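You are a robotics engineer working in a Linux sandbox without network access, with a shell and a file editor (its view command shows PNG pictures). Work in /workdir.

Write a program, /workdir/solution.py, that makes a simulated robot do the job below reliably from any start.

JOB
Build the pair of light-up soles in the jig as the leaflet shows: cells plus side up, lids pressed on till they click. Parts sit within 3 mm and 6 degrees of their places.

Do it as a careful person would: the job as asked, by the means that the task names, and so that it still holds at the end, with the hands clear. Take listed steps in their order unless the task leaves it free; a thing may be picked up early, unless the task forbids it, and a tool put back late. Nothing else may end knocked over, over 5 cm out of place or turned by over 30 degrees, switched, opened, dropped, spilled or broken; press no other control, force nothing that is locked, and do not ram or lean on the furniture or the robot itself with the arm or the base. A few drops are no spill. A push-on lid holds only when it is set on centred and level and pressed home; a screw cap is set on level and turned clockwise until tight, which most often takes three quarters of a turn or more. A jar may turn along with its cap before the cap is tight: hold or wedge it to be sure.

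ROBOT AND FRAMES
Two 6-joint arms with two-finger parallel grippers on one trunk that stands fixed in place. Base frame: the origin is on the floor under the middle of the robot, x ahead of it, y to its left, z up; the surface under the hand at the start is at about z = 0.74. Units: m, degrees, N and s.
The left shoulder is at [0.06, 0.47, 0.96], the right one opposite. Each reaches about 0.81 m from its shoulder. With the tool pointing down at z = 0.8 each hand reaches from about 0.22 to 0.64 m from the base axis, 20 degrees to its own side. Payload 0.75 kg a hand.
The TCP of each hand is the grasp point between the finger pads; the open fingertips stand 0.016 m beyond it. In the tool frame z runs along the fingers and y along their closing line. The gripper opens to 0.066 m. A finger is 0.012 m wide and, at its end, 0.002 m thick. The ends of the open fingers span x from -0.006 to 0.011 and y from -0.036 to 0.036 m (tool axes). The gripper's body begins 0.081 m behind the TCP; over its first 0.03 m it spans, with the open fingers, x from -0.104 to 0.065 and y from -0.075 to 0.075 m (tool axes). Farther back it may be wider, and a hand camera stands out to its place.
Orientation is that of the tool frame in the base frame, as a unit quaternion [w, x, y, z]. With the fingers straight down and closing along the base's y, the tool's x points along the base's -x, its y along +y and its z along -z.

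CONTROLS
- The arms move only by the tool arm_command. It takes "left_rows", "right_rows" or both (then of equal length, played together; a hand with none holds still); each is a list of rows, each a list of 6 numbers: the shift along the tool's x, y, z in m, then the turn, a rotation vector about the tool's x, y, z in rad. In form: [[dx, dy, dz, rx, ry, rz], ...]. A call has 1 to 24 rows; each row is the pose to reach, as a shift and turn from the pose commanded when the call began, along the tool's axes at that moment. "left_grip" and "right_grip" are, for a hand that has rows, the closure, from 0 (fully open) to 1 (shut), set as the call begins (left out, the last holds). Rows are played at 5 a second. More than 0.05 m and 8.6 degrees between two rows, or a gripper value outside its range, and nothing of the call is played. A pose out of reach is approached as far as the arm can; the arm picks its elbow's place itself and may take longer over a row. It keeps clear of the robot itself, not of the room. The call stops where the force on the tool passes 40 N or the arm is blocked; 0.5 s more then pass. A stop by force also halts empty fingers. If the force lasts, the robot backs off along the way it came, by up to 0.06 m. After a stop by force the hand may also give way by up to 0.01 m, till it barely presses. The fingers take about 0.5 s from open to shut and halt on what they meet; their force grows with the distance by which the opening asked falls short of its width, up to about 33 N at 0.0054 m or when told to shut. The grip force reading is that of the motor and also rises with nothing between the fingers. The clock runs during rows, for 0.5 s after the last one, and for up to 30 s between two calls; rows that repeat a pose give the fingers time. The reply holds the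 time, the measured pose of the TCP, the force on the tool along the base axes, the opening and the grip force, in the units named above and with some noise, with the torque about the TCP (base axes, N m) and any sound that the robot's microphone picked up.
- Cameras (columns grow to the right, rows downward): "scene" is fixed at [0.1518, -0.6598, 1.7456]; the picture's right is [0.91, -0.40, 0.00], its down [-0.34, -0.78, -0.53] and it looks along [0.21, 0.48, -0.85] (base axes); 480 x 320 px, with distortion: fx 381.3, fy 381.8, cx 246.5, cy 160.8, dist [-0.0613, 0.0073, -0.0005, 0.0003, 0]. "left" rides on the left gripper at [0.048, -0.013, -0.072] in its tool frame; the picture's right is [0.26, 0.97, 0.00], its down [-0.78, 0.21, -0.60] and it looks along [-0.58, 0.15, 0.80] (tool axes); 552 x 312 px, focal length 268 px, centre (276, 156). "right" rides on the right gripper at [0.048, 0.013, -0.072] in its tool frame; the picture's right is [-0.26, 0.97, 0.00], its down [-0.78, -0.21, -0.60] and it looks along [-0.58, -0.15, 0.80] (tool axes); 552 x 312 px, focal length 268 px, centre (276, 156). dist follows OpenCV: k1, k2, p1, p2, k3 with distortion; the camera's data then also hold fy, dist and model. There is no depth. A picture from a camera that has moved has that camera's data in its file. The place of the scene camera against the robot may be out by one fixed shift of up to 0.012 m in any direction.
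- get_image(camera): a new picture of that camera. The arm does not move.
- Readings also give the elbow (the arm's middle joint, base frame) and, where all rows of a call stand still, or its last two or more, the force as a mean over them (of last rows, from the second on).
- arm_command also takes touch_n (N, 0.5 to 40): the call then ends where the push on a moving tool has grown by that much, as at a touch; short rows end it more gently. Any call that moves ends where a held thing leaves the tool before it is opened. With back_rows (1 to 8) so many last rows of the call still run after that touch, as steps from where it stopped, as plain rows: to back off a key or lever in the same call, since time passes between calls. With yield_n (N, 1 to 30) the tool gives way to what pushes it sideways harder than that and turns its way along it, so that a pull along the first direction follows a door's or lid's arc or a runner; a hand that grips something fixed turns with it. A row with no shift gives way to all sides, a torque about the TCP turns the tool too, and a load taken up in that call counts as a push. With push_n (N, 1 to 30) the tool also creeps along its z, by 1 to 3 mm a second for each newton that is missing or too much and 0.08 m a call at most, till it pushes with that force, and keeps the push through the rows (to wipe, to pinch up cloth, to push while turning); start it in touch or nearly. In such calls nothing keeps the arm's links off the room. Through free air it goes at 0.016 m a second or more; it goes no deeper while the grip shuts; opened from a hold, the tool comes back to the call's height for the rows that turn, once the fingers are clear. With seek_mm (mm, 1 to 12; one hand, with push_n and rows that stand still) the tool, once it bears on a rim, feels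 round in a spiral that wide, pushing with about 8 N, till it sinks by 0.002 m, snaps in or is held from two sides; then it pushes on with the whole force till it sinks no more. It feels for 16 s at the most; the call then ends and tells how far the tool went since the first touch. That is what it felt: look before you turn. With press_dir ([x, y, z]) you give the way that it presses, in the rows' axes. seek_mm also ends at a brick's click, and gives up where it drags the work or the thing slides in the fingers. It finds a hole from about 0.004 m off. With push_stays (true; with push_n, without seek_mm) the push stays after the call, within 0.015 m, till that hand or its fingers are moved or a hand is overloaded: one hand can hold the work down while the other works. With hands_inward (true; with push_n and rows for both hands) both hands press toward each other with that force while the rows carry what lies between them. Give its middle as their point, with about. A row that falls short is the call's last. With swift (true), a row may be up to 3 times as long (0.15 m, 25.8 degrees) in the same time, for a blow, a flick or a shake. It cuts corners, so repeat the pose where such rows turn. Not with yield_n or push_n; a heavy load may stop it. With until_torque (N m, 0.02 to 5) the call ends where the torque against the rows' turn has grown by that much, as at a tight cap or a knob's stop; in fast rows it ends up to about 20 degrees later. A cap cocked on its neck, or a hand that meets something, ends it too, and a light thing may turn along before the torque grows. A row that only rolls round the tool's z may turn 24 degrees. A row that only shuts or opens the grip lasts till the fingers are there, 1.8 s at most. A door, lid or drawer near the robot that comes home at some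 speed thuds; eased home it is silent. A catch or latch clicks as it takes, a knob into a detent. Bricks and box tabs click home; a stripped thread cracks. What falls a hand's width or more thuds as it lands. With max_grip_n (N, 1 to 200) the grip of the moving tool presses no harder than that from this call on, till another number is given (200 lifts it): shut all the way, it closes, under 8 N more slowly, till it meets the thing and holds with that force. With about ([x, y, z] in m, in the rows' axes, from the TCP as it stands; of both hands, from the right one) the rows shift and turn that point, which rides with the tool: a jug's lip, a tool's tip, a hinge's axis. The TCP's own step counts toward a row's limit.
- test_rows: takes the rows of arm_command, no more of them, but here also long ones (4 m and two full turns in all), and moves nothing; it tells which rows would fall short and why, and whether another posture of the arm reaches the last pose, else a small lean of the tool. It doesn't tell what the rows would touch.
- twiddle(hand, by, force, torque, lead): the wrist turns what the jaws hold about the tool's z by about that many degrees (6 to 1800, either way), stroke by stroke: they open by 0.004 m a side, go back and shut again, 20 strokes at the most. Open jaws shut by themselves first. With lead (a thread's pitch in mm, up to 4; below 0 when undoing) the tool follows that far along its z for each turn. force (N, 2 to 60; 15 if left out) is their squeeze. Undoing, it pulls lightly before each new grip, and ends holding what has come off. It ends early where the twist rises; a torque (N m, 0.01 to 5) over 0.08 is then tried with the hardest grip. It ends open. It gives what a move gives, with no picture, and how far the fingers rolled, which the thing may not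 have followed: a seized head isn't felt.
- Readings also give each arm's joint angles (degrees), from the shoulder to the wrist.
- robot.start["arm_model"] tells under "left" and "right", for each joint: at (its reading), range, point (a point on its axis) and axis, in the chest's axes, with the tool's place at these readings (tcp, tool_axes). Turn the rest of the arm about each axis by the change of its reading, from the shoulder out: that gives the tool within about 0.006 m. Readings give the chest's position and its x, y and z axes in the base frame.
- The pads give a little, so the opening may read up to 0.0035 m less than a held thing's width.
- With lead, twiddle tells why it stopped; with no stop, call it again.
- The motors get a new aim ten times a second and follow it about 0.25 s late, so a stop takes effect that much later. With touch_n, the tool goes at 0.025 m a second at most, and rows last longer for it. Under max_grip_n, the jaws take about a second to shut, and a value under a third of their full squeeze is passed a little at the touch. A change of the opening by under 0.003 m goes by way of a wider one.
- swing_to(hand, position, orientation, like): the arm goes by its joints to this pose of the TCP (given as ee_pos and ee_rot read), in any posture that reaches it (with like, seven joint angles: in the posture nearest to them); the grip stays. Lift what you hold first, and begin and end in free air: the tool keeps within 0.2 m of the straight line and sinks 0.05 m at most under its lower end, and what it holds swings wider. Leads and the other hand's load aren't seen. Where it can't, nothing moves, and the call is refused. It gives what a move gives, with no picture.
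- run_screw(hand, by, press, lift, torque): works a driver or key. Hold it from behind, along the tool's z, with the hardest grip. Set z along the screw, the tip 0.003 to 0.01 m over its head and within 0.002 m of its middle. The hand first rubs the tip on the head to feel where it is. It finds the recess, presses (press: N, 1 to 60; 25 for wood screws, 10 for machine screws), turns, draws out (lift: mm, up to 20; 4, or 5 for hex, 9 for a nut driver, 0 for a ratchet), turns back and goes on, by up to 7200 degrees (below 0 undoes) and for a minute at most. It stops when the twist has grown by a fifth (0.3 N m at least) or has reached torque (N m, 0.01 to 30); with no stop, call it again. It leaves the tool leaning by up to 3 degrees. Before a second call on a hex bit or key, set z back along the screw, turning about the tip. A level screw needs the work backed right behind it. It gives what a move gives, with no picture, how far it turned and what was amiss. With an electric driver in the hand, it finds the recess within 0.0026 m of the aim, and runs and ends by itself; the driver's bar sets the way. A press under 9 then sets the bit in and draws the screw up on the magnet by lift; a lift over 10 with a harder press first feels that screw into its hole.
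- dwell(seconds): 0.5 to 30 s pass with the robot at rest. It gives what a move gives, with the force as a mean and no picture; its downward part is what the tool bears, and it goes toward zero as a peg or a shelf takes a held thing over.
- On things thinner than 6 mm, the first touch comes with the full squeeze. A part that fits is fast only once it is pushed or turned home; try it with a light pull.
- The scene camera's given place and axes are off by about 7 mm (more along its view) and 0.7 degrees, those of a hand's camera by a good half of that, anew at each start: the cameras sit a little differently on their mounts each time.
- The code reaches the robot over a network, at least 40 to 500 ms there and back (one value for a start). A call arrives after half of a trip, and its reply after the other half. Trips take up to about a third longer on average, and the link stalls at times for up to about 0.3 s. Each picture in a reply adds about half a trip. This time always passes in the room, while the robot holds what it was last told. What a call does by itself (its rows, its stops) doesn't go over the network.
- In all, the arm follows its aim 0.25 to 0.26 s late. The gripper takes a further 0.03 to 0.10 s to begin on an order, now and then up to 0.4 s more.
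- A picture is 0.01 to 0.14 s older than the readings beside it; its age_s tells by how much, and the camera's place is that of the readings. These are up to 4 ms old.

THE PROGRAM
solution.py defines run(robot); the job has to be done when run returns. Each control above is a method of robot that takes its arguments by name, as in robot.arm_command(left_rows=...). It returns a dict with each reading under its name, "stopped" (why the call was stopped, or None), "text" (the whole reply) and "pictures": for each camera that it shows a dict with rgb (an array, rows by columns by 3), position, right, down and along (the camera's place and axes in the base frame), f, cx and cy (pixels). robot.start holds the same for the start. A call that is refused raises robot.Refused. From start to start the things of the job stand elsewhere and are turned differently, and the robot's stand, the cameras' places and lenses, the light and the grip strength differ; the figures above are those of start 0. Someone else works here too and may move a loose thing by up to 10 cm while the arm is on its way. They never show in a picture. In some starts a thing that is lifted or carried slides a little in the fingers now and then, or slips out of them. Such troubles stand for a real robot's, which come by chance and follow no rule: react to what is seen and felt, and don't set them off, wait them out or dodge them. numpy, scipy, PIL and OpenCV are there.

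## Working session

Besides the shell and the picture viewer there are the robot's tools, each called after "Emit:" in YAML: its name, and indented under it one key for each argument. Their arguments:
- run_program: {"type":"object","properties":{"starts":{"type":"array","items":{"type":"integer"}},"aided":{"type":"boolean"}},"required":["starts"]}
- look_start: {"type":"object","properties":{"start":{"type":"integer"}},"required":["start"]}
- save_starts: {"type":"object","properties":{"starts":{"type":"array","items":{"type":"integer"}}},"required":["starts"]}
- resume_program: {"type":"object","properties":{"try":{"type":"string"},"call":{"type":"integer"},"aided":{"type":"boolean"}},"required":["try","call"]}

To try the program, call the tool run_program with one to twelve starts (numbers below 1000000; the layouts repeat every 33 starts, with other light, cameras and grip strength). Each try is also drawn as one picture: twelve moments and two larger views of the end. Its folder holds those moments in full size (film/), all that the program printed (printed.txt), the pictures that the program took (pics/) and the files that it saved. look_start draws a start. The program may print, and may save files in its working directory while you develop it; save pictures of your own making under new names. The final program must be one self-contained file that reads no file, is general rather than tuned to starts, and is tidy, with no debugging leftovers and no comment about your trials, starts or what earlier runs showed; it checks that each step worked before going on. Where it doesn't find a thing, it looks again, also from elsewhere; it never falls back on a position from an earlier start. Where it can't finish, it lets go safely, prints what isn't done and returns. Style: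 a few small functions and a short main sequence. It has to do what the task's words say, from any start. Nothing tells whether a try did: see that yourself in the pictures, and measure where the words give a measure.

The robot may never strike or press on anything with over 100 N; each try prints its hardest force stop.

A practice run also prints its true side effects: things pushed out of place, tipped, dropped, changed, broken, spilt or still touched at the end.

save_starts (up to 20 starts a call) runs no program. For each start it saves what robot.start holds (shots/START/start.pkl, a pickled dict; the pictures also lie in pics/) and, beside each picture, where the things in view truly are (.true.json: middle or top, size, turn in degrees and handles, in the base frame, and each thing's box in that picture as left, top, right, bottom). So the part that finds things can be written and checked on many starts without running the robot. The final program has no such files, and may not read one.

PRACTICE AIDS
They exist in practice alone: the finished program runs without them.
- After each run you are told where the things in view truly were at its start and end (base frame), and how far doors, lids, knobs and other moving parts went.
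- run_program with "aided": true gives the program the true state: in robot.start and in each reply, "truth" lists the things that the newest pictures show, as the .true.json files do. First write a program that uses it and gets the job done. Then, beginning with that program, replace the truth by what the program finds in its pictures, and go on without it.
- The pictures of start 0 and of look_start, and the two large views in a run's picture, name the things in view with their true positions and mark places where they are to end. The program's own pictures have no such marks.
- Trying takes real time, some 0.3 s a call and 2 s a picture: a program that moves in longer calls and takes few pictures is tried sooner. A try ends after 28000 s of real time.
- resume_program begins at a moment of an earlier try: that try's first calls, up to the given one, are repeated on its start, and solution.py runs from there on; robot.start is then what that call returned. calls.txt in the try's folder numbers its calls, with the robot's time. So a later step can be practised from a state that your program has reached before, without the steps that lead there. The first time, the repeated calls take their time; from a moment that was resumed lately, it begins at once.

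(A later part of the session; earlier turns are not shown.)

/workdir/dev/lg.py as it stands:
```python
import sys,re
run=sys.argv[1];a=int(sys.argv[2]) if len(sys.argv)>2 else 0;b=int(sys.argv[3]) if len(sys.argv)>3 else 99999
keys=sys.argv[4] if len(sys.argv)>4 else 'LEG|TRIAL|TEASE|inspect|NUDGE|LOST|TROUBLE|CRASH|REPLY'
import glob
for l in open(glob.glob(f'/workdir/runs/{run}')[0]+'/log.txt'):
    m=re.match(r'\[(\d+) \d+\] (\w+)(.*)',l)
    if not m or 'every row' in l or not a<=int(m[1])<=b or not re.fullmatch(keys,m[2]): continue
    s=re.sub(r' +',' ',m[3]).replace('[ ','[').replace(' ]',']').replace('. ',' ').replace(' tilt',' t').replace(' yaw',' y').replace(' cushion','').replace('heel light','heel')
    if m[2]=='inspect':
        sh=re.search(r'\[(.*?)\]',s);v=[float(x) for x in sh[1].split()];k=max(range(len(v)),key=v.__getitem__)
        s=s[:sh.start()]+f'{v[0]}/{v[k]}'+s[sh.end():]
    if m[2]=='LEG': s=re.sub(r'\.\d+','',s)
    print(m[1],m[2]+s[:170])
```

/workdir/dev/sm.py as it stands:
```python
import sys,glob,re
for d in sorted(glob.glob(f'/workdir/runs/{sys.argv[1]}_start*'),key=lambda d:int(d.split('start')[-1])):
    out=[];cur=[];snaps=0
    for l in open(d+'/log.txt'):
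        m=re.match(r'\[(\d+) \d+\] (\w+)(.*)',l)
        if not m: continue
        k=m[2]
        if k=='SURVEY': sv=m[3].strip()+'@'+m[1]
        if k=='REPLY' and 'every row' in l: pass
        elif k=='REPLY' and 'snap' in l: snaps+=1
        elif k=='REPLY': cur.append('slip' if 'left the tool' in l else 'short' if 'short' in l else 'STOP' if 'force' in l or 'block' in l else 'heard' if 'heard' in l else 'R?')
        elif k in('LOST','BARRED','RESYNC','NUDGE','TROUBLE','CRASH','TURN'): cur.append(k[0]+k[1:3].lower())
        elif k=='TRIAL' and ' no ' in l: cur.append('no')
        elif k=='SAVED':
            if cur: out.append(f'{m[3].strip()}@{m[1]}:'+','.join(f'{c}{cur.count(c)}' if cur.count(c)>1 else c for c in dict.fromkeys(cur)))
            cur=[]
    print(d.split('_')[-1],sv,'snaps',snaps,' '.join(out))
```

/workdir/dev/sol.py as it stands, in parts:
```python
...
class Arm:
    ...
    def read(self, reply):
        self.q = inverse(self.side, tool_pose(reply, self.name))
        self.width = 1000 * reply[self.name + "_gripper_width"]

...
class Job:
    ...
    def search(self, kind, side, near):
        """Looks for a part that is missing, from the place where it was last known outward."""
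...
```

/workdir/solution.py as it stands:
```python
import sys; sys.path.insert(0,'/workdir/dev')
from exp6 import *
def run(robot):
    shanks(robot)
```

Emit:
run_program:
  starts: [134,136,138,139,141,142,144,145,148,150]
  aided: true

```text
start 134: the program ran to its end; ended at 816 s after 437 calls; force stops 0; side effects: none; picture: runs/032_start134/film.png
truly, at the start (base frame, m): left outsole middle [0.442, 0.12, 0.747], turned -91.0 degrees; left midsole middle [0.398, -0.587, 0.749], turned -82.0 degrees; left ball cushion middle [0.249, -0.003, 0.744], turned 1.0 degrees; left toe cushion middle [0.598, -0.256, 0.744], turned 119.0 degrees; shank middle [0.376, 0.393, 0.744], turned 90.0 degrees; heel light middle [0.458, 0.416, 0.748], turned 57.0 degrees; coin cell middle [0.556, 0.334, 0.758], turned -103.0 degrees; right outsole middle [0.362, -0.355, 0.747], turned 178.0 degrees; right midsole middle [0.471, 0.222, 0.749], turned -88.0 degrees; right ball cushion middle [0.264, -0.169, 0.744], turned 67.0 degrees; right toe cushion middle [0.384, 0.317, 0.744], turned -176.0 degrees; shank middle [0.256, -0.293, 0.744], turned 0.0 degrees; heel light middle [0.703, -0.34, 0.748], turned -37.0 degrees; coin cell middle [0.526, -0.428, 0.758], turned -93.0 degrees; cell lid middle [0.267, 0.146, 0.745], turned 160.0 degrees; cell lid middle [0.49, -0.339, 0.745], turned 171.0 degrees
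truly, at the end (base frame, m): left outsole middle [0.435, -0.023, 0.755], turned -90.0 degrees; left midsole middle [0.435, -0.023, 0.761], turned -90.0 degrees; left ball cushion middle [0.465, -0.022, 0.768], turned -90.0 degrees; left toe cushion middle [0.598, -0.256, 0.744], turned 119.0 degrees; shank middle [0.422, -0.023, 0.769], turned -89.0 degrees; heel light middle [0.458, 0.416, 0.748], turned 57.0 degrees; coin cell middle [0.556, 0.334, 0.758], turned -103.0 degrees; right outsole middle [0.436, -0.128, 0.755], turned -90.0 degrees; right midsole middle [0.437, -0.128, 0.761], turned -90.0 degrees; right ball cushion middle [0.468, -0.128, 0.768], turned -89.0 degrees; right toe cushion middle [0.384, 0.317, 0.744], turned -176.0 degrees; heel light middle [0.703, -0.34, 0.748], turned -37.0 degrees; coin cell middle [0.526, -0.428, 0.758], turned -93.0 degrees; cell lid middle [0.267, 0.146, 0.745], turned 160.0 degrees; cell lid middle [0.49, -0.339, 0.745], turned 171.0 degrees; cell rest middle [0.526, -0.428, 0.748], turned -93.0 degrees

start 136: the program ran to its end; ended at 844 s after 450 calls; force stops 0; side effects: none; picture: runs/032_start136/film.png
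truly, at the start (base frame, m): left outsole middle [0.563, 0.115, 0.747], turned -93.0 degrees; left midsole middle [0.406, -0.519, 0.749], turned -82.0 degrees; left ball cushion middle [0.306, 0.206, 0.744], turned -83.0 degrees; left toe cushion middle [0.597, -0.305, 0.744], turned -118.0 degrees; shank middle [0.28, -0.015, 0.744], turned -26.0 degrees; heel light middle [0.372, 0.277, 0.748], turned -178.0 degrees; coin cell middle [0.646, 0.316, 0.758], turned -93.0 degrees; right outsole middle [0.45, -0.359, 0.747], turned -77.0 degrees; right midsole middle [0.51, 0.261, 0.749], turned -63.0 degrees; right ball cushion middle [0.614, -0.115, 0.744], turned 9.0 degrees; right toe cushion middle [0.389, 0.093, 0.744], turned -169.0 degrees; shank middle [0.622, -0.49, 0.744], turned -15.0 degrees; heel light middle [0.289, -0.285, 0.748], turned -81.0 degrees; coin cell middle [0.563, -0.47, 0.758], turned -65.0 degrees; cell lid middle [0.317, 0.363, 0.745], turned -105.0 degrees; cell lid middle [0.661, -0.416, 0.745], turned 80.0 degrees
truly, at the end (base frame, m): left outsole middle [0.435, -0.022, 0.755], turned -90.0 degrees; left midsole middle [0.436, -0.022, 0.761], turned -90.0 degrees; left ball cushion middle [0.466, -0.022, 0.768], turned -91.0 degrees; left toe cushion middle [0.597, -0.305, 0.744], turned -118.0 degrees; shank middle [0.422, -0.022, 0.769], turned -90.0 degrees; right outsole middle [0.434, -0.128, 0.755], turned -90.0 degrees; right midsole middle [0.434, -0.128, 0.761], turned -91.0 degrees; heel light middle [0.289, -0.285, 0.748], turned -81.0 degrees; coin cell middle [0.563, -0.47, 0.758], turned -65.0 degrees; cell lid middle [0.661, -0.416, 0.745], turned 80.0 degrees; cell rest middle [0.563, -0.47, 0.748], turned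 -65.0 degrees; cell rest middle [0.646, 0.316, 0.748], turned -93.0 degrees; tagged toddler shoe middle [0.464, 0.845, 0.766], turned -95.0 degrees

start 138: the program ran to its end; ended at 970 s after 709 calls; force stops 1, the hardest at 40 N; side effects: none; picture: runs/032_start138/film.png
truly, at the start (base frame, m): left outsole middle [0.448, 0.257, 0.747], turned -79.0 degrees; left midsole middle [0.438, -0.225, 0.749], turned -91.0 degrees; left ball cushion middle [0.339, 0.488, 0.744], turned 175.0 degrees; left toe cushion middle [0.304, -0.112, 0.744], turned 110.0 degrees; shank middle [0.509, 0.557, 0.744], turned -117.0 degrees; heel light middle [0.435, 0.524, 0.748], turned 74.0 degrees; coin cell middle [0.714, 0.349, 0.758], turned -95.0 degrees; right outsole middle [0.559, -0.102, 0.747], turned 96.0 degrees; right midsole middle [0.502, 0.408, 0.749], turned -119.0 degrees; right ball cushion middle [0.318, 0.094, 0.744], turned -49.0 degrees; right toe cushion middle [0.35, 0.357, 0.744], turned -170.0 degrees; shank middle [0.426, -0.334, 0.744], turned 1.0 degrees; heel light middle [0.425, -0.102, 0.748], turned -177.0 degrees; coin cell middle [0.527, -0.326, 0.758], turned -52.0 degrees; cell lid middle [0.28, 0.292, 0.745], turned 85.0 degrees; cell lid middle [0.297, -0.304, 0.745], turned 75.0 degrees
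truly, at the end (base frame, m): left outsole middle [0.486, 0.127, 0.755], turned -90.0 degrees; left midsole middle [0.487, 0.127, 0.761], turned -90.0 degrees; left ball cushion middle [0.518, 0.127, 0.768], turned -90.0 degrees; left toe cushion middle [0.304, -0.112, 0.744], turned 110.0 degrees; shank middle [0.474, 0.127, 0.769], turned -89.0 degrees; heel light middle [0.435, 0.524, 0.748], turned 74.0 degrees; coin cell middle [0.714, 0.349, 0.758], turned -95.0 degrees; right outsole middle [0.485, 0.022, 0.755], turned -90.0 degrees; right midsole middle [0.486, 0.022, 0.761], turned -90.0 degrees; right ball cushion middle [0.516, 0.021, 0.768], turned -90.0 degrees; right toe cushion middle [0.35, 0.357, 0.744], turned -170.0 degrees; shank middle [0.473, 0.022, 0.769], turned -90.0 degrees; heel light middle [0.425, -0.102, 0.748], turned -177.0 degrees; coin cell middle [0.527, -0.326, 0.758], turned -52.0 degrees; cell lid middle [0.28, 0.292, 0.745], turned 85.0 degrees; cell lid middle [0.297, -0.304, 0.745], turned 75.0 degrees

start 139: the program ran to its end; ended at 638 s after 403 calls; force stops 0; side effects: none; picture: runs/032_start139/film.png
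truly, at the start (base frame, m): left outsole middle [0.657, 0.213, 0.747], turned 39.0 degrees; left midsole middle [0.513, -0.221, 0.749], turned -99.0 degrees; left ball cushion middle [0.502, 0.452, 0.744], turned -173.0 degrees; left toe cushion middle [0.321, 0.202, 0.744], turned -83.0 degrees; shank middle [0.444, 0.232, 0.744], turned -144.0 degrees; heel light middle [0.392, 0.506, 0.748], turned 59.0 degrees; coin cell middle [0.595, 0.465, 0.758], turned -95.0 degrees; right outsole middle [0.599, -0.115, 0.747], turned -91.0 degrees; right midsole middle [0.447, 0.341, 0.749], turned -74.0 degrees; right ball cushion middle [0.329, -0.16, 0.744], turned -170.0 degrees; right toe cushion middle [0.694, 0.409, 0.744], turned 136.0 degrees; shank middle [0.335, -0.234, 0.744], turned 47.0 degrees; heel light middle [0.555, -0.39, 0.748], turned -165.0 degrees; coin cell middle [0.554, -0.313, 0.758], turned -95.0 degrees; cell lid middle [0.615, 0.55, 0.745], turned 127.0 degrees; cell lid middle [0.694, -0.291, 0.745], turned 123.0 degrees
truly, at the end (base frame, m): left outsole middle [0.484, 0.128, 0.755], turned -90.0 degrees; left midsole middle [0.484, 0.128, 0.761], turned -89.0 degrees; left ball cushion middle [0.514, 0.128, 0.768], turned -90.0 degrees; left toe cushion middle [0.321, 0.202, 0.744], turned -83.0 degrees; shank middle [0.471, 0.127, 0.769], turned 89.0 degrees; heel light middle [0.392, 0.506, 0.748], turned 59.0 degrees; coin cell middle [0.595, 0.465, 0.758], turned -95.0 degrees; right outsole middle [0.485, 0.022, 0.755], turned -90.0 degrees; right midsole middle [0.486, 0.022, 0.761], turned -89.0 degrees; right ball cushion middle [0.517, 0.022, 0.768], turned -89.0 degrees; right toe cushion middle [0.694, 0.409, 0.744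], turned 136.0 degrees; shank middle [0.473, 0.022, 0.769], turned -90.0 degrees; heel light middle [0.555, -0.39, 0.748], turned -165.0 degrees; cell lid middle [0.615, 0.55, 0.745], turned 127.0 degrees; cell lid middle [0.694, -0.291, 0.745], turned 123.0 degrees; cell rest middle [0.595, 0.465, 0.748], turned -95.0 degrees

start 141: the program ran to its end; ended at 642 s after 403 calls; force stops 0; side effects: none; picture: runs/032_start141/film.png
truly, at the start (base frame, m): left outsole middle [0.349, 0.237, 0.747], turned -70.0 degrees; left midsole middle [0.508, -0.3, 0.749], turned -79.0 degrees; left ball cushion middle [0.319, -0.165, 0.744], turned -24.0 degrees; left toe cushion middle [0.263, -0.074, 0.744], turned 44.0 degrees; shank middle [0.5, 0.349, 0.744], turned 141.0 degrees; heel light middle [0.359, 0.496, 0.748], turned -155.0 degrees; coin cell middle [0.511, 0.436, 0.758], turned -97.0 degrees; right outsole middle [0.529, -0.152, 0.747], turned -100.0 degrees; right midsole middle [0.708, 0.301, 0.749], turned 93.0 degrees; right ball cushion middle [0.266, 0.02, 0.744], turned 2.0 degrees; right toe cushion middle [0.543, 0.277, 0.744], turned 166.0 degrees; shank middle [0.596, -0.394, 0.744], turned -163.0 degrees; heel light middle [0.361, -0.275, 0.748], turned -108.0 degrees; coin cell middle [0.652, -0.326, 0.758], turned -81.0 degrees; cell lid middle [0.427, 0.522, 0.745], turned -13.0 degrees; cell lid middle [0.238, -0.229, 0.745], turned -53.0 degrees
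truly, at the end (base frame, m): left outsole middle [0.436, 0.077, 0.755], turned -90.0 degrees; left midsole middle [0.437, 0.077, 0.761], turned -90.0 degrees; left ball cushion middle [0.468, 0.077, 0.768], turned -90.0 degrees; left toe cushion middle [0.263, -0.074, 0.744], turned 44.0 degrees; shank middle [0.424, 0.077, 0.769], turned -90.0 degrees; heel light middle [0.359, 0.496, 0.748], turned -155.0 degrees; right outsole middle [0.434, -0.028, 0.755], turned -90.0 degrees; right midsole middle [0.434, -0.028, 0.761], turned -91.0 degrees; right ball cushion middle [0.464, -0.029, 0.768], turned -91.0 degrees; right toe cushion middle [0.543, 0.277, 0.744], turned 166.0 degrees; shank middle [0.421, -0.027, 0.769], turned -91.0 degrees; heel light middle [0.361, -0.275, 0.748], turned -108.0 degrees; coin cell middle [0.652, -0.326, 0.758], turned -81.0 degrees; cell rest middle [0.511, 0.436, 0.748], turned -97.0 degrees; cell rest middle [0.652, -0.326, 0.748], turned -81.0 degrees

start 142: the program ran to its end; ended at 2810 s after 1648 calls; force stops 0; side effects: none; picture: runs/032_start142/film.png
truly, at the start (base frame, m): left outsole middle [0.632, 0.2, 0.747], turned -103.0 degrees; left midsole middle [0.6, -0.275, 0.749], turned -88.0 degrees; left ball cushion middle [0.427, 0.209, 0.744], turned 178.0 degrees; left toe cushion middle [0.4, -0.431, 0.744], turned -89.0 degrees; shank middle [0.375, 0.32, 0.744], turned 37.0 degrees; heel light middle [0.524, 0.402, 0.748], turned 155.0 degrees; coin cell middle [0.749, 0.304, 0.758], turned -90.0 degrees; right outsole middle [0.682, -0.107, 0.747], turned -18.0 degrees; right midsole middle [0.574, 0.319, 0.749], turned -85.0 degrees; right ball cushion middle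 [0.33, -0.39, 0.744], turned 80.0 degrees; right toe cushion middle [0.363, 0.024, 0.744], turned 86.0 degrees; shank middle [0.422, -0.313, 0.744], turned 89.0 degrees; coin cell middle [0.58, -0.36, 0.758], turned -106.0 degrees; cell lid middle [0.617, 0.447, 0.745], turned 166.0 degrees; cell lid middle [0.357, -0.152, 0.745], turned 113.0 degrees; cell rest middle [0.58, -0.36, 0.748], turned -106.0 degrees
truly, at the end (base frame, m): left outsole middle [0.534, 0.077, 0.755], turned -90.0 degrees; left midsole middle [0.534, 0.066, 0.77], turned -94.0 degrees; left ball cushion middle [0.565, 0.067, 0.778], turned -93.0 degrees; left toe cushion middle [0.4, -0.431, 0.744], turned -89.0 degrees; shank middle [0.521, 0.073, 0.777], turned 86.0 degrees; heel light middle [0.524, 0.402, 0.748], turned 155.0 degrees; coin cell middle [0.749, 0.304, 0.758], turned -90.0 degrees; right outsole middle [0.534, -0.028, 0.755], turned -90.0 degrees; right midsole middle [0.534, -0.028, 0.761], turned -90.0 degrees; right ball cushion middle [0.565, -0.028, 0.768], turned -91.0 degrees; right toe cushion middle [0.363, 0.024, 0.744], turned 86.0 degrees; shank middle [0.521, -0.027, 0.769], turned 90.0 degrees; heel light middle [0.385, -0.265, 0.748], turned 175.0 degrees; coin cell middle [0.58, -0.36, 0.758], turned -106.0 degrees; cell lid middle [0.617, 0.447, 0.745], turned 166.0 degrees; cell lid middle [0.357, -0.152, 0.745], turned 113.0 degrees
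TROUBLE shank 1 the shank won't go in

start 144: the program ran to its end; ended at 652 s after 427 calls; force stops 0; side effects: none; picture: runs/032_start144/film.png
truly, at the start (base frame, m): left outsole middle [0.532, 0.261, 0.747], turned 92.0 degrees; left midsole middle [0.459, -0.2, 0.749], turned -92.0 degrees; left ball cushion middle [0.676, 0.271, 0.744], turned -127.0 degrees; left toe cushion middle [0.291, -0.278, 0.744], turned 59.0 degrees; shank middle [0.289, 0.178, 0.744], turned -10.0 degrees; heel light middle [0.534, 0.566, 0.748], turned -163.0 degrees; coin cell middle [0.711, 0.399, 0.758], turned -110.0 degrees; right outsole middle [0.506, -0.098, 0.747], turned -91.0 degrees; right midsole middle [0.577, 0.408, 0.749], turned -91.0 degrees; right ball cushion middle [0.293, -0.127, 0.744], turned -129.0 degrees; right toe cushion middle [0.433, 0.414, 0.744], turned 32.0 degrees; shank middle [0.3, -0.022, 0.744], turned -79.0 degrees; coin cell middle [0.575, -0.305, 0.758], turned -118.0 degrees; cell lid middle [0.399, 0.338, 0.745], turned 153.0 degrees; cell lid middle [0.671, -0.212, 0.745], turned -32.0 degrees; cell rest middle [0.575, -0.305, 0.748], turned -118.0 degrees
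truly, at the end (base frame, m): left outsole middle [0.484, 0.128, 0.755], turned -89.0 degrees; left midsole middle [0.485, 0.128, 0.761], turned -89.0 degrees; left ball cushion middle [0.515, 0.128, 0.768], turned -89.0 degrees; left toe cushion middle [0.291, -0.278, 0.744], turned 59.0 degrees; shank middle [0.472, 0.127, 0.769], turned 90.0 degrees; heel light middle [0.534, 0.566, 0.748], turned -163.0 degrees; coin cell middle [0.711, 0.399, 0.758], turned -110.0 degrees; right outsole middle [0.486, 0.022, 0.755], turned -90.0 degrees; right midsole middle [0.486, 0.022, 0.761], turned -90.0 degrees; right ball cushion middle [0.516, 0.023, 0.768], turned -90.0 degrees; right toe cushion middle [0.433, 0.414, 0.744], turned 32.0 degrees; shank middle [0.473, 0.023, 0.769], turned -90.0 degrees; heel light middle [0.494, -0.377, 0.748], turned -141.0 degrees; cell lid middle [0.671, -0.212, 0.745], turned -32.0 degrees; cell rest middle [0.575, -0.305, 0.748], turned -118.0 degrees; cell rest middle [0.711, 0.399, 0.748], turned -110.0 degrees

start 145: the program ran to its end; ended at 679 s after 405 calls; force stops 0; side effects: none; picture: runs/032_start145/film.png
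truly, at the start (base frame, m): left outsole middle [0.565, 0.143, 0.747], turned 107.0 degrees; left midsole middle [0.477, -0.366, 0.749], turned -72.0 degrees; left ball cushion middle [0.397, 0.44, 0.744], turned 81.0 degrees; left toe cushion middle [0.306, -0.461, 0.744], turned 162.0 degrees; heel light middle [0.335, 0.183, 0.748], turned -3.0 degrees; coin cell middle [0.659, 0.343, 0.758], turned -82.0 degrees; right outsole middle [0.491, -0.219, 0.747], turned -94.0 degrees; right midsole middle [0.482, 0.281, 0.749], turned -97.0 degrees; right ball cushion middle [0.297, -0.01, 0.744], turned -40.0 degrees; right toe cushion middle [0.311, 0.327, 0.744], turned 154.0 degrees; shank middle [0.281, -0.21, 0.744], turned 44.0 degrees; heel light middle [0.55, -0.488, 0.748], turned 43.0 degrees; coin cell middle [0.625, -0.449, 0.758], turned -100.0 degrees; cell lid middle [0.683, 0.235, 0.745], turned 169.0 degrees; cell lid middle [0.629, -0.181, 0.745], turned 88.0 degrees
truly, at the end (base frame, m): left outsole middle [0.484, 0.028, 0.755], turned -90.0 degrees; left midsole middle [0.484, 0.028, 0.761], turned -90.0 degrees; left ball cushion middle [0.514, 0.029, 0.768], turned -90.0 degrees; left toe cushion middle [0.306, -0.461, 0.744], turned 162.0 degrees; shank middle [0.471, 0.028, 0.769], turned -90.0 degrees; heel light middle [0.335, 0.183, 0.748], turned -3.0 degrees; right outsole middle [0.484, -0.078, 0.755], turned -90.0 degrees; right midsole middle [0.484, -0.078, 0.761], turned -90.0 degrees; right ball cushion middle [0.515, -0.078, 0.768], turned -90.0 degrees; heel light middle [0.55, -0.488, 0.748], turned 43.0 degrees; coin cell middle [0.625, -0.449, 0.758], turned -100.0 degrees; cell lid middle [0.683, 0.235, 0.745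], turned 169.0 degrees; cell lid middle [0.629, -0.181, 0.745], turned 88.0 degrees; cell rest middle [0.625, -0.449, 0.748], turned -100.0 degrees; cell rest middle [0.659, 0.343, 0.748], turned -82.0 degrees

start 148: the program ran to its end; ended at 551 s after 342 calls; force stops 0; side effects: none; picture: runs/032_start148/film.png
truly, at the start (base frame, m): left outsole middle [0.502, 0.213, 0.747], turned -96.0 degrees; left midsole middle [0.536, -0.362, 0.749], turned -93.0 degrees; left ball cushion middle [0.338, 0.459, 0.744], turned 129.0 degrees; left toe cushion middle [0.301, -0.314, 0.744], turned 98.0 degrees; shank middle [0.38, 0.375, 0.744], turned -12.0 degrees; heel light middle [0.662, 0.12, 0.748], turned 37.0 degrees; coin cell middle [0.526, 0.381, 0.758], turned -101.0 degrees; right outsole middle [0.507, -0.221, 0.747], turned -93.0 degrees; right midsole middle [0.32, 0.215, 0.749], turned -19.0 degrees; right ball cushion middle [0.371, -0.399, 0.744], turned -6.0 degrees; right toe cushion middle [0.295, 0.007, 0.744], turned 2.0 degrees; heel light middle [0.698, -0.298, 0.748], turned -92.0 degrees; coin cell middle [0.466, -0.472, 0.758], turned -55.0 degrees; cell lid middle [0.43, 0.421, 0.745], turned 165.0 degrees; cell lid middle [0.406, -0.326, 0.745], turned 124.0 degrees; cell rest middle [0.466, -0.472, 0.748], turned -55.0 degrees
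truly, at the end (base frame, m): left outsole middle [0.485, 0.028, 0.755], turned -90.0 degrees; left midsole middle [0.485, 0.028, 0.761], turned -90.0 degrees; left ball cushion middle [0.516, 0.028, 0.768], turned -90.0 degrees; left toe cushion middle [0.301, -0.314, 0.744], turned 98.0 degrees; shank middle [0.472, 0.027, 0.769], turned 90.0 degrees; heel light middle [0.662, 0.12, 0.748], turned 37.0 degrees; right outsole middle [0.484, -0.078, 0.755], turned -90.0 degrees; right midsole middle [0.484, -0.078, 0.761], turned -91.0 degrees; right toe cushion middle [0.295, 0.007, 0.744], turned 2.0 degrees; heel light middle [0.698, -0.298, 0.748], turned -92.0 degrees; coin cell middle [0.466, -0.472, 0.758], turned -55.0 degrees; cell lid middle [0.43, 0.421, 0.745], turned 165.0 degrees; cell lid middle [0.406, -0.326, 0.745], turned 124.0 degrees; cell rest middle [0.466, -0.472, 0.748], turned -55.0 degrees

start 150: the program ran to its end; ended at 766 s after 450 calls; force stops 0; side effects: none; picture: runs/032_start150/film.png
truly, at the start (base frame, m): left outsole middle [0.462, 0.205, 0.747], turned -94.0 degrees; left midsole middle [0.541, -0.28, 0.749], turned -84.0 degrees; left ball cushion middle [0.261, 0.261, 0.744], turned -31.0 degrees; left toe cushion middle [0.245, 0.03, 0.744], turned -26.0 degrees; shank middle [0.28, 0.109, 0.744], turned 19.0 degrees; heel light middle [0.529, 0.427, 0.748], turned 141.0 degrees; coin cell middle [0.618, 0.288, 0.758], turned -108.0 degrees; right outsole middle [0.465, -0.161, 0.747], turned -96.0 degrees; right midsole middle [0.451, 0.339, 0.749], turned -91.0 degrees; right ball cushion middle [0.615, -0.054, 0.744], turned -156.0 degrees; right toe cushion middle [0.305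, 0.187, 0.744], turned -151.0 degrees; shank middle [0.283, -0.201, 0.744], turned 103.0 degrees; heel light middle [0.355, -0.284, 0.748], turned 168.0 degrees; coin cell middle [0.452, -0.392, 0.758], turned -122.0 degrees; cell lid middle [0.377, 0.454, 0.745], turned -76.0 degrees; cell lid middle [0.275, -0.313, 0.745], turned 96.0 degrees
truly, at the end (base frame, m): left outsole middle [0.435, 0.077, 0.755], turned -90.0 degrees; left midsole middle [0.436, 0.076, 0.761], turned -90.0 degrees; left ball cushion middle [0.466, 0.076, 0.768], turned -89.0 degrees; left toe cushion middle [0.245, 0.03, 0.744], turned -26.0 degrees; shank middle [0.423, 0.076, 0.769], turned 91.0 degrees; heel light middle [0.529, 0.427, 0.748], turned 141.0 degrees; coin cell middle [0.618, 0.288, 0.758], turned -108.0 degrees; right outsole middle [0.434, -0.028, 0.755], turned -90.0 degrees; right midsole middle [0.434, -0.028, 0.761], turned -90.0 degrees; right toe cushion middle [0.305, 0.187, 0.744], turned -151.0 degrees; heel light middle [0.355, -0.284, 0.748], turned 168.0 degrees; coin cell middle [0.452, -0.392, 0.758], turned -122.0 degrees; cell lid middle [0.377, 0.454, 0.745], turned -76.0 degrees; cell rest middle [0.452, -0.392, 0.748], turned -122.0 degrees; cell rest middle [0.618, 0.288, 0.748], turned -108.0 degrees
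```

```bash
cd /workdir; cp dev/final_030.py solution.py; python3 dev/sm.py 032; grep -h "PERCH" runs/032*/log.txt | grep -v "z24-33" | awk '{print $4}' | sort -n | head -5 | tr '\n' ' '; echo; grep -h "PERCH" runs/032*/log.txt | grep "z24-33" | awk '{print $4}' | sort -n | tail -5 | tr '\n' ' '; echo; python3 dev/lg.py 032_start142 380 640 'LEG|TRIAL|TEASE|inspect|NUDGE|LOST|TROUBLE|REPLY|PERCH|width|miss' | cut -c1-140 | head -70
```

```text
start134 122222222@54 snaps 0 midsole1@158:Los shank1@337:Nud2 shank-1@419:Los,Nud
start136 122222222@61 snaps 0 midsole-1@218:Los shank1@390:Los,Nud shank-1@431:Nud
start138 122222222@76 snaps 0 outsole1@141:no2 outsole-1@297:no4 ballcushion-1@511:no2 shank1@567:Nud shank-1@682:Los,STOP,Nud
start139 122222222@53 snaps 0 outsole1@93:no midsole-1@222:Los shank1@336:Nud
start141 122222222@58 snaps 0 shank-1@386:Nud
start142 122222222@58 snaps 0 shank1@803:slip2,Los2,Res3,Nud11,no2 recheck@1646:Nud16,no2,slip2,Los9,Res,Tro
start144 122222222@56 snaps 0 shank1@359:Nud shank-1@409:Nud
start145 122222222@62 snaps 0 midsole1@189:Nud shank1@343:Nud shank-1@388:Nud
start148 122222222@53 snaps 0 shank-1@322:Nud
start150 122222232@61 snaps 0 shank1@385:Nud3 shank-1@428:Nud
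4.58 5.20 6.85 7.47 8.62 
9.33 10.76 12.05 13.30 16.34 
385 inspect shank 7.9/8.0 [1.1 0.9 -2.5 -3 -17.3 0.9] proud None <522 76 z22-36 y-87 t162>
393 PERCH 30.43 [2.8 0.7 3.2 0.4 -23.7 2.] <522 76 z22-36 y-87 t162>
404 NUDGE shank [0 -1 -0.] 2.57 4.71 0
415 PERCH 16.27 [1.9 0.7 3 0 -22.2 0.] <522 77 z23-35 y-90 t167>
425 NUDGE shank [0 -1 -0.] 1.31 4.71 3
436 PERCH 13.30 [-1.9 0 3 0 22.3 0.] <522 78 z24-33 y-90 t180>
446 NUDGE shank [-0 1 0.] 1.31 4.71 6
457 PERCH 10.76 [1.9 0 3 0 -22.2 0.] <522 76 z24-33 y-90 t180>
467 NUDGE shank [0 -1 -0.] 1.31 4.71 9
477 PERCH 16.34 [-1.9 0 3 0 22.3 0.] <521 79 z24-33 y-90 t180>
477 LEG shank 1 1 False 39 -33 [500 185 740.] cost 4
484 miss [-1.2 -0.6 2.6] -2.12
487 miss [1 -0.2 2.] -2.19
490 miss [0.5 -0.4 1.6] -1.71
492 width 44.70 39.80 <522 76 z24-34 y-91 t177>
493 REPLY stopped in row 6 (left hand): the held thing left the tool; the commanded pose is now the measured one []
493 LOST shank <521 78 z23-35 y-90 t170>
509 inspect shank 7.6/8.0 [0.4 0.6 -3.3 0.9 -21.1 0.4] proud None <521 78 z23-35 y-90 t170>
519 PERCH 23.81 [1.9 -0.7 3 0 -22.2 0.] <521 78 z23-35 y-90 t170>
529 NUDGE shank [-0 1 -0.] 1.31 4.71 0
540 PERCH 20.19 [1.9 -0.7 3 0 -22.2 0.] <521 78 z23-35 y-90 t170>
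550 NUDGE shank [-0 1 -0.] 1.31 4.71 3
559 PERCH 7.84 [-1.9 0 3 0 22.3 0.] <521 75 z24-33 y-91 t180>
569 NUDGE shank [-0 -1 0.] 1.31 4.71 6
580 PERCH 5.13 [-1 0 2.9 -0.4 20.9 2.] <521 78 z24-33 y-91 t180>
589 NUDGE shank [-0 -1 0.] 0.94 4.71 9
600 PERCH 3.94 [1 0.7 2.9 -0.4 -20.9 -2.] <521 78 z24-33 y-91 t180>
600 inspect shank 9.5/9.5 [0.2 0.2 1.8 0.4 -0.8 0.] proud 2.07 <521 78 z24-33 y-91 t180>
610 NUDGE shank [-0.7 0.7 0.] 0.32 2.88 9
620 PERCH 5.17 [1.9 0.7 3 0 -22.2 0.] <521 78 z24-33 y-91 t180>
620 LEG shank 1 1 False 39 -33 [480 185 740.] cost 4
628 miss [-2.2 1.5 -4.] 4.53
631 miss [-2.3 0.4 -1.8] 2.53
634 miss [-1 0.7 -2.2] 2.44
637 miss [-0.1 -0 -0.7] 0.69
639 width 38.50 39.80 <521 78 z24-34 y-90 t180>
```

```bash
cd /workdir; python3 dev/lg.py 032_start142 335 380 'LEG|TRIAL|TEASE|inspect|NUDGE|LOST|TROUBLE|REPLY|PERCH|width|miss' | cut -c1-140;  python3 dev/lg.py 032_start142 640 810 'LEG|TRIAL|TEASE|inspect|LOST|TROUBLE|REPLY|width' | cut -c1-140 | head -20; echo; grep -h "PERCH" runs/032*/log.txt | grep "z24-33.*tilt0" | awk '{print $4}' | sort -n | tail -5 | tr '\n' ' '; echo; grep "PERCH" runs/032*/log.txt | grep -v start142 | grep -v "z24-33" | awk '{print $4}' | sort -n | head -5 | tr '\n' ' '; echo;  python3 dev/lg.py 032_start138 567 685 'LEG|TRIAL|TEASE|inspect|NUDGE|LOST|TROUBLE|REPLY|PERCH|width|miss' | cut -c1-170; python3 dev/lg.py 032_start138 77 297 'LEG|TRIAL|miss' | cut -c1-170
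```

```text
344 TRIAL ball OK proud 2.8 depth 5.9 lift 1.5 [-0.7 0.3 2.7 0.1 0.3 -0.1] <565 -27 z26-36 y-91 t1> 
354 inspect ball 9.3/9.3 [0.4 0.1 0.2 -0.7 0.2 -0.2] proud 0.38 <565 -28 z24-33 y-91 t0>
354 LEG shank 1 1 True 16 -12 [525 77 764.] cost 1
361 miss [-2.5 -0.8 -0.3] 0.86
364 miss [-0.4 -1.6 -0.1] 0.19
366 width 14.80 16.01 <373 318 z0-9 y41 t0>
369 REPLY stopped in row 13 (left hand): the held thing left the tool; the commanded pose is now the measured one []
369 LOST shank <522 76 z22-36 y-87 t162>
651 LEG shank 1 1 True 16 -12 [525 77 763] cost 1
668 width 14.60 16.01 <477 183 z0-9 y21 t179>
676 TEASE shank [9.2 5.6 16.9 1 -0.5 -2.9]
686 LEG shank 1 1 False 16 12 [460 185 740.] cost 3
703 width 14.40 16.01 <527 67 z30-40 y89 t178>
718 LEG shank 1 1 True 39 -12 [525 77 763] cost 1
729 width 38.80 39.80 <459 182 z0-9 y0 t180>
737 TRIAL shank no proud 4.8 depth 5.9 lift 3.1 [-0.3 -5.2 4.5 -0.8 0.3 0.2] <525 80 z28-38 y-90 t179> unlevelled
744 TRIAL shank no proud 3.3 depth 5.9 lift 3.1 [1.7 -0.7 3.1 -0.6 0 0.5] <520 82 z27-36 y-90 t179> unlevelled
752 TRIAL shank OK proud 3.0 depth 5.9 lift 3.1 [1.5 0.5 2.9 -0.2 -0.1 0.6] <519 82 z27-36 y-90 t179> unlevelled
803 inspect shank 8.6/8.6 [0.2 0.1 0.3 0.4 -1.7 -0.1] proud 0.67 <521 76 z21-38 y-90 t145>
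803 LEG shank -1 -1 True 39 -24 [526 -27 764.] cost 3

-1.58 -1.56 -1.43 -1.04 -0.75 
17.26 18.69 24.10 24.59 34.72 
567 PERCH -2.24 [0 0.7 2.7 0 -19.7 0.] <474 127 z24-33 y-89 t0>
567 inspect shank 9.5/9.5 [-0.1 0.1 0.4 0.1 0.4 -0.] proud 0.44 <474 127 z24-33 y-89 t0>
567 LEG shank -1 -1 False 39 6 [320 10 740.] cost 3
572 LOST shank <335 -295 z0-9 y11 t0>
590 inspect shank 8.5/8.5 [-0.9 -0.6 0.1 0.2 1.2 -0.3] proud None <335 -295 z0-9 y11 t0>
590 LEG shank -1 -1 False 39 6 [320 -15 740.] cost 3
600 miss [1.5 -0.2 -1.5] 1.68
604 miss [0.7 1.3 -1.7] 1.78
608 miss [1.5 0.4 -1.4] 1.58
609 REPLY stopped in row 1 (right hand): the force on the tool passed its limit at 40 N (the readings are from after the stop); the commanded pose is now the measured one
612 width 39.00 39.80 <335 -298 z0-10 y11 t0>
625 LEG shank -1 1 True 39 -12 [469 22 764.] cost 1
634 miss [1.4 2.5 -0.7] 0.37
637 width 39.20 39.80 <323 -15 z0-9 y-79 t0>
649 TEASE shank [-1.4 4.7 6.2 0.2 0.1 -1.]
662 PERCH 70.35 [-0.7 5.2 3.3 9.5 0 0.] <477 22 z24-40 y-89 t10>
671 NUDGE shank [1 0 0.] 4.96 4.71 0
682 PERCH -2.62 [-0 -0.7 2.7 0 19.7 0.] <473 22 z24-33 y-90 t0>
682 inspect shank 9.6/9.6 [0.1 -0 0.3 0.2 1.4 -0.3] proud 0.55 <473 22 z24-33 y-90 t0>
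86 miss [3.1 3.6 -10.4] 10.72
90 miss [-1.8 -2.3 0.4] -0.55
106 TRIAL outsole no proud 4.5 depth 4.9 lift 1.8 [-1 -0.1 3.3 0.7 -0 0.5] <485 128 z10-27 y-89 t1> 
117 TRIAL outsole no proud 3.7 depth 4.9 lift 1.8 [-0.8 -0.6 2.9 0.5 0.2 0.2] <484 128 z10-26 y-90 t1> 
128 TRIAL outsole OK proud 2.5 depth 4.9 lift 1.6 [-0.6 -0.5 2.3 -0.1 0.1 0.2] <484 128 z10-25 y-90 t0> 
141 LEG outsole -1 -1 False 2 12 [360 -365 740.] cost 3
153 miss [0.1 -2 -1.8] 1.76
157 miss [-0.4 -1.6 -1.8] 1.71
161 miss [-0.2 -0.7 -1.9] 1.81
165 miss [3.7 -0.7 -1.2] 2.02
169 miss [-1.2 0.3 -1.8] 1.53
188 LEG outsole -1 -1 True 61 12 [483 22 747] cost 1
197 miss [0.1 -1 0.] -0.00
214 TRIAL outsole no proud 5.5 depth 4.9 lift 3.1 [1 2.2 4.1 0.8 -0.6 0.2] <487 22 z11-27 y-90 t1> 
225 TRIAL outsole no proud 4.7 depth 4.9 lift 3.1 [-1.2 -0 4 0.4 -0.2 -0.5] <485 24 z11-27 y-90 t1> 
236 TRIAL outsole no proud 4.8 depth 4.9 lift 3.1 [0.3 0.4 4.1 0.3 -0.6 0.6] <485 23 z12-26 y-89 t0> 
247 TRIAL outsole no proud 4.8 depth 4.9 lift 3.2 [-0.5 -0.6 4.1 0.4 -0.1 -0.3] <484 23 z11-27 y-90 t1> 
257 LEG outsole -1 -1 True 2 -6 [483 22 747] cost 2
267 miss [2 1.4 -0.2] -0.00
284 TRIAL outsole OK proud 0.4 depth 4.9 lift 0.4 [-0.4 1.5 0.1 -0.1 0.3 -0.2] <486 23 z8-23 y-90 t1> 
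297 LEG midsole 1 -1 False 55 6 [320 -40 740.] cost 2
```

```bash
cd /workdir; python3 - <<'E'
import glob,re,collections
import numpy as np
np.set_printoptions(precision=1,suppress=True,linewidth=170)
seen={}
for f in sorted(glob.glob('runs/0[23]*_start*/log.txt')):
    if int(f[5:8])<22: continue
    L=open(f).read().split('\n');M=[np.array(re.search(r'MOUNT \S+ \[(.*)\]',l)[1].split(),float) for l in L if 'MOUNT' in l]
    if len(M)<2: continue
    mz={1:[],-1:[]};pl={1:[],-1:[]}
    for l in L:
        m=re.search(r'\] LEG ([a-z ]+?) -?1 (-?1)',l)
        if m: kind,arm=m[1],int(m[2])
        m=re.search(r'\] miss \[(.*)\] (\S+)',l)
        if m and kind=='shank': mz[arm].append(float(m[2]))
        m=re.search(r'TRIAL (?:.*cushion|shank|heel light) OK proud (\S+) depth \S+ lift (\S+) \[(.*?)\]',l)
        if m and float(m[2])>0.5: pl[arm].append(float(m[3].split()[2])-float(m[2]))
    for i,s in enumerate((1,-1)):
        seen[f.split('start')[1][:-8],s]=(M[i][2],np.median(pl[s]) if pl[s] else np.nan,min(mz[s],default=np.nan),M[i][0],M[i][1])
A=np.array(list(seen.values()));print(len(A),A[:,[3,4,0]].mean(0),A[:,[3,4,0]].std(0))
for k,v in sorted(seen.items(),key=lambda kv:kv[1][0]):
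    if abs(v[0])>6.5: print(k,np.array(v))
ok=~np.isnan(A[:,1]);print(np.linalg.lstsq(np.c_[A[ok][:,[3,4,0]],np.ones(ok.sum())],A[ok,1],rcond=None)[0]*10,A[ok,1].std())
E
python3 dev/lg.py 032_start138 596 613 'glide|miss|REPLY|width|pic' | cut -c1-150; sed -n 605,613p runs/032_start138/calls.txt
```

```text
160 [ 0.   0.  -0.2] [2.3 2.5 4.7]
('138', -1) [-10.    0.6   1.6   2.4  -3.1]
('30', -1) [-9.9  0.4  0.3  1.5 -3.5]
('24', -1) [-9.8  0.9 -0.1 -3.8 -2. ]
('138', 1) [-9.6  0.9  0.4 -0.2  0.5]
('73', 1) [-9.5  0.9 -0.5  6.2 -1.5]
('58', 1) [-8.8  nan  nan -3.3 -1.4]
('81', 1) [-8.1  0.3  nan  5.6 -6.7]
('20', 1) [-7.9  0.6 -2.2  4.2  1. ]
('96', -1) [-7.9  0.4  0.8 -0.  -1.3]
('96', 1) [-7.6  0.5 -0.4 -2.8  1. ]
('61', -1) [-7.1  nan  nan  0.6 -6.7]
('145', 1) [ 6.6  0.4 -0.1 -2.6  2.6]
('69', -1) [ 7.1  nan -1.8 -5.5 -1.8]
('1', 1) [ 7.5  0.3 -2.   1.  -0.2]
('64', -1) [ 7.8  nan  nan -0.3  1.4]
('83', -1) [ 8.1  0.7 -1.   0.   3.6]
('84', 1) [ 9.3  1.  -0.9 -5.7 -1.7]
('38', -1) [ 9.7  1.1 -0.6 -1.4  5.2]
('136', 1) [10.7  nan  nan  1.  -1.7]
('59', -1) [13.6  nan  nan -0.4  1.8]
('90', 1) [16.1  0.6 -0.6  0.1  0.4]
[-0.2  0.1 -0.1  6.4] 0.3690052143408714
596 pic 596 cell rest:0.85/62/1 shank:0.96/73/0
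597 glide [337.9 -295 785.8] err [-2.3 0.6 -2 0.4 0.2 -0.3]
599 pic 599 shank:0.93/73/1
600 glide [338 -295.1 757.8] err [-1.3 -0.5 1.7 -0.1 0.1 0.]
600 miss [1.5 -0.2 -1.5] 1.68
603 pic 603 cell rest:0.51/12/0 shank:0.88/72/0
604 glide [338.5 -294.8 756.8] err [-1.5 0.8 2.8 0.3 0.1 -0.3]
604 miss [0.7 1.3 -1.7] 1.78
607 pic 607 cell rest:0.79/20/0 shank:0.93/73/0
608 glide [338.9 -295.3 755.7] err [-2.5 0.6 3.6 -0.1 0.4 0.7]
608 miss [1.5 0.4 -1.4] 1.58
609 REPLY stopped in row 1 (right hand): the force on the tool passed its limit at 40 N (the readings are from after the stop); the commanded pose is 
612 width 39.00 39.80 <335 -298 z0-10 y11 t0>
612 pic 612 shank:0.70/51/0
605 826.2 s arm_command
606 826.5 s get_image
607 826.8 s get_image
608 829.4 s arm_command
609 830.3 s arm_command
610 831.6 s arm_command
611 831.9 s get_image
612 832.2 s get_image
613 834.3 s arm_command
```

```bash
cd /workdir; python3 dev/lg.py 032_start142 803 1650 'LEG|PERCH|LOST|REPLY|width|RESYNC' | cut -c1-110 | awk '{print}' | grep -v "PERCH.*t145" | head -50; python3 dev/lg.py 032_start142 668 680 'travel|glide|RESYNC|REPLY'
```

```text
803 LEG shank -1 -1 True 39 -24 [526 -27 764.] cost 3
814 width 38.80 39.80 <422 -312 z0-9 y89 t0>
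832 PERCH -1.56 [-0 0.7 2.7 0 19.7 0.] <521 -27 z24-33 y90 t0>
862 PERCH 6.85 [1 -0.7 2.9 0 -20.9 0.] <522 76 z21-38 y-90 t147>
925 LEG shank 1 1 False 40 30 [420 185 740.] cost 6
936 width 38.70 40.04 <522 77 z21-38 y-88 t151>
948 LEG shank 1 1 True 39 -12 [525 76 763] cost 2
958 width 38.70 39.80 <416 185 z0-9 y-119 t180>
995 PERCH 38.94 [-2.8 0.7 3.2 0.4 23.7 -2.] <522 78 z23-36 y88 t163>
1015 PERCH 8.37 [-1 0.7 2.9 -0.4 20.9 2.] <522 76 z24-33 y91 t180>
1036 PERCH 6.77 [1 0 2.9 -0.4 -20.9 -2.] <521 75 z24-33 y89 t180>
1056 PERCH 12.05 [-1.9 0 3 0 22.3 0.] <521 78 z24-33 y90 t180>
1075 PERCH 9.33 [-1.9 0 3 0 22.3 0.] <522 76 z24-33 y90 t180>
1075 LEG shank 1 1 False 40 -30 [480 185 740.] cost 7
1084 REPLY stopped in row 3 (left hand): the held thing left the tool; the commanded pose is now the measured 
1087 width 0.00 40.04 <521 78 z23-35 y91 t169>
1088 LOST shank <521 78 z23-35 y91 t169>
1104 LEG shank 1 1 False 39 30 [480 185 740.] cost 3
1109 RESYNC [0.5 -2 12.1]
1115 width 38.60 39.80 <522 78 z23-35 y91 t169>
1126 LEG shank 1 1 True 16 -12 [525 77 763] cost 1
1137 width 14.70 16.01 <475 180 z1-10 y83 t178>
1216 PERCH 39.52 [2.8 0.7 3.2 0.4 -23.7 2.] <521 76 z22-36 y92 t161>
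1236 PERCH 15.34 [1.9 0.7 3 0 -22.2 0.] <521 77 z23-35 y90 t168>
1236 LEG shank 1 1 False 40 -0 [420 160 740.] cost 4
1254 width 45.40 40.05 <522 76 z23-35 y89 t170>
1255 REPLY stopped in row 6 (left hand): the held thing left the tool; the commanded pose is now the measured 
1255 LOST shank <522 83 z34-46 y82 t176>
1281 PERCH 150.28 [4.5 -3 5.8 0 0 -6.] <522 83 z34-46 y82 t176>
1302 PERCH 128.20 [-4.5 -1.5 5.8 0 0 6.] <521 74 z34-46 y84 t176>
1320 PERCH 68.09 [1.5 0 5.8 0 0 -6.] <521 76 z34-46 y83 t176>
1341 PERCH 91.38 [1.5 -1.5 5.8 0 0 0.] <520 73 z34-48 y86 t165>
1360 PERCH 43.59 [0 0 5.8 0 0 -6.] <518 72 z32-46 y86 t163>
1360 LEG shank 1 1 False 16 12 [480 185 740.] cost 3
1365 LOST shank <518 72 z32-46 y86 t163>
1379 LEG shank 1 1 False 39 6 [460 185 740.] cost 3
1394 width 38.70 39.80 <519 72 z31-45 y87 t164>
1405 LEG shank 1 1 True 16 -12 [527 75 763] cost 1
1420 width 14.80 16.01 <462 183 z0-9 y21 t179>
1439 PERCH 176.69 [-7.5 0 5.9 0 0 -6.] <521 73 z30-44 y86 t165>
1439 LEG shank 1 1 False 39 18 [460 185 740.] cost 3
1443 LOST shank <521 73 z30-44 y86 t165>
1465 PERCH 225.30 [7.5 1.5 5.8 0 0 6.] <521 73 z30-44 y86 t165>
1465 LEG shank 1 1 False 39 12 [440 185 740.] cost 3
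1469 LOST shank <521 73 z30-44 y86 t165>
1493 PERCH 203.64 [-7.5 -1.5 5.9 0 0 6.] <521 73 z30-44 y86 t165>
1493 LEG shank 1 1 False 16 18 [480 185 740.] cost 4
1499 LOST shank <521 73 z30-44 y86 t165>
1522 PERCH 203.83 [-7.5 -1.5 5.8 0 0 12.] <521 73 z30-44 y86 t165>
1522 LEG shank 1 1 False 39 -12 [480 185 740.] cost 4
671 travel left [534 71.9 838.3] err [3.6 -0.5 0.4 0.7 0.3 0.1]
673 glide [534 71.8 810.3] err [2.9 -1 -3.4 0.4 0.2 -0.3]
675 glide [534 71.8 788.3] err [5.7 -3 11.9 -0.6 -0.8 0.1]
679 travel left [500.1 89.1 827.9] err [-0.3 -0 6.1 0 0 0.4]
```

```bash
cd /workdir; python3 - <<'E'
import glob,re,collections
import numpy as np
np.set_printoptions(precision=1,suppress=True,linewidth=170)
W=collections.defaultdict(list);tries=collections.defaultdict(list)
for f in sorted(glob.glob('runs/0[23]*_start*/log.txt')):
    if int(f[5:8])<22: continue
    n=0
    for l in open(f):
        m=re.search(r'\] LEG ([a-z ]+?) -?1',l)
        if m: kind=m[1];n=0
        if 'TURN' in l: kind='cell';n=0
        n+='] miss' in l
        m=re.search(r'\] width (\S+) (\S+)',l)
        if m: W[kind,float(m[2])>13].append(float(m[1])-float(m[2]));tries[kind].append(n)
for k,v in sorted(W.items()): v=np.sort(v);print(k,len(v),v[:5],np.median(v).round(1),v[-6:])
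for k,v in tries.items(): print(k,np.bincount(v))
E
```

```text
('ball cushion', True) 179 [-53.  -26.4  -2.   -1.7  -1.6] -1.2 [-0.8 -0.8 -0.8 -0.8 -0.7 -0.6]
('cell', True) 193 [-19.8 -19.8 -19.8 -19.8 -19.8] -1.1 [-0.8 -0.8 -0.7  1.   3.5 13.3]
('heel light', True) 129 [-1.4 -1.3 -1.3 -1.3 -1.3] -1.1 [-0.7 -0.7 -0.7 -0.7 -0.5 -0.4]
('lid', True) 136 [-1.7 -1.6 -1.6 -1.5 -1.5] -1.2 [-0.9 -0.8 -0.8 -0.7 -0.7 -0.5]
('midsole', False) 1 [1.1] 1.1 [1.1]
('midsole', True) 260 [-55.6  -1.4  -1.2  -1.2  -1.2] -0.1 [0.8 0.9 1.  1.  1.2 1.8]
('outsole', False) 32 [-1.1 -1.  -0.9 -0.9 -0.8] -0.4 [0.5 0.6 0.7 0.8 0.8 1.2]
('outsole', True) 153 [-1.4 -1.3 -1.3 -1.3 -1.2] -0.8 [-0.4 -0.4 -0.4 -0.3 -0.2 -0.2]
('rest', True) 17 [-1.5 -1.4 -1.3 -1.2 -1.2] -1.1 [-0.9 -0.9 -0.8 -0.8 -0.7 -0.7]
('shank', True) 199 [-40.   -8.8  -1.6  -1.6  -1.5] -1.1 [-0.6 -0.6 -0.5 -0.5  4.9  5.4]
('toe cushion', True) 197 [-49.   -1.8  -1.8  -1.7  -1.7] -1.3 [-0.9 -0.9 -0.9 -0.9 -0.8 -0.8]
outsole [  0 133  34   8   6   4]
midsole [  0 186  51  11   7   4   2]
ball cushion [  0 121  47   9   0   0   2]
toe cushion [  0 147  40   7   2   1]
shank [  0 148  35  12   4]
heel light [ 0 78 37  6  6  2]
cell [  0 106  51  17   7   4   8]
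lid [ 0 86 31 10  8  1]
rest [ 0 16  0  0  1]
```

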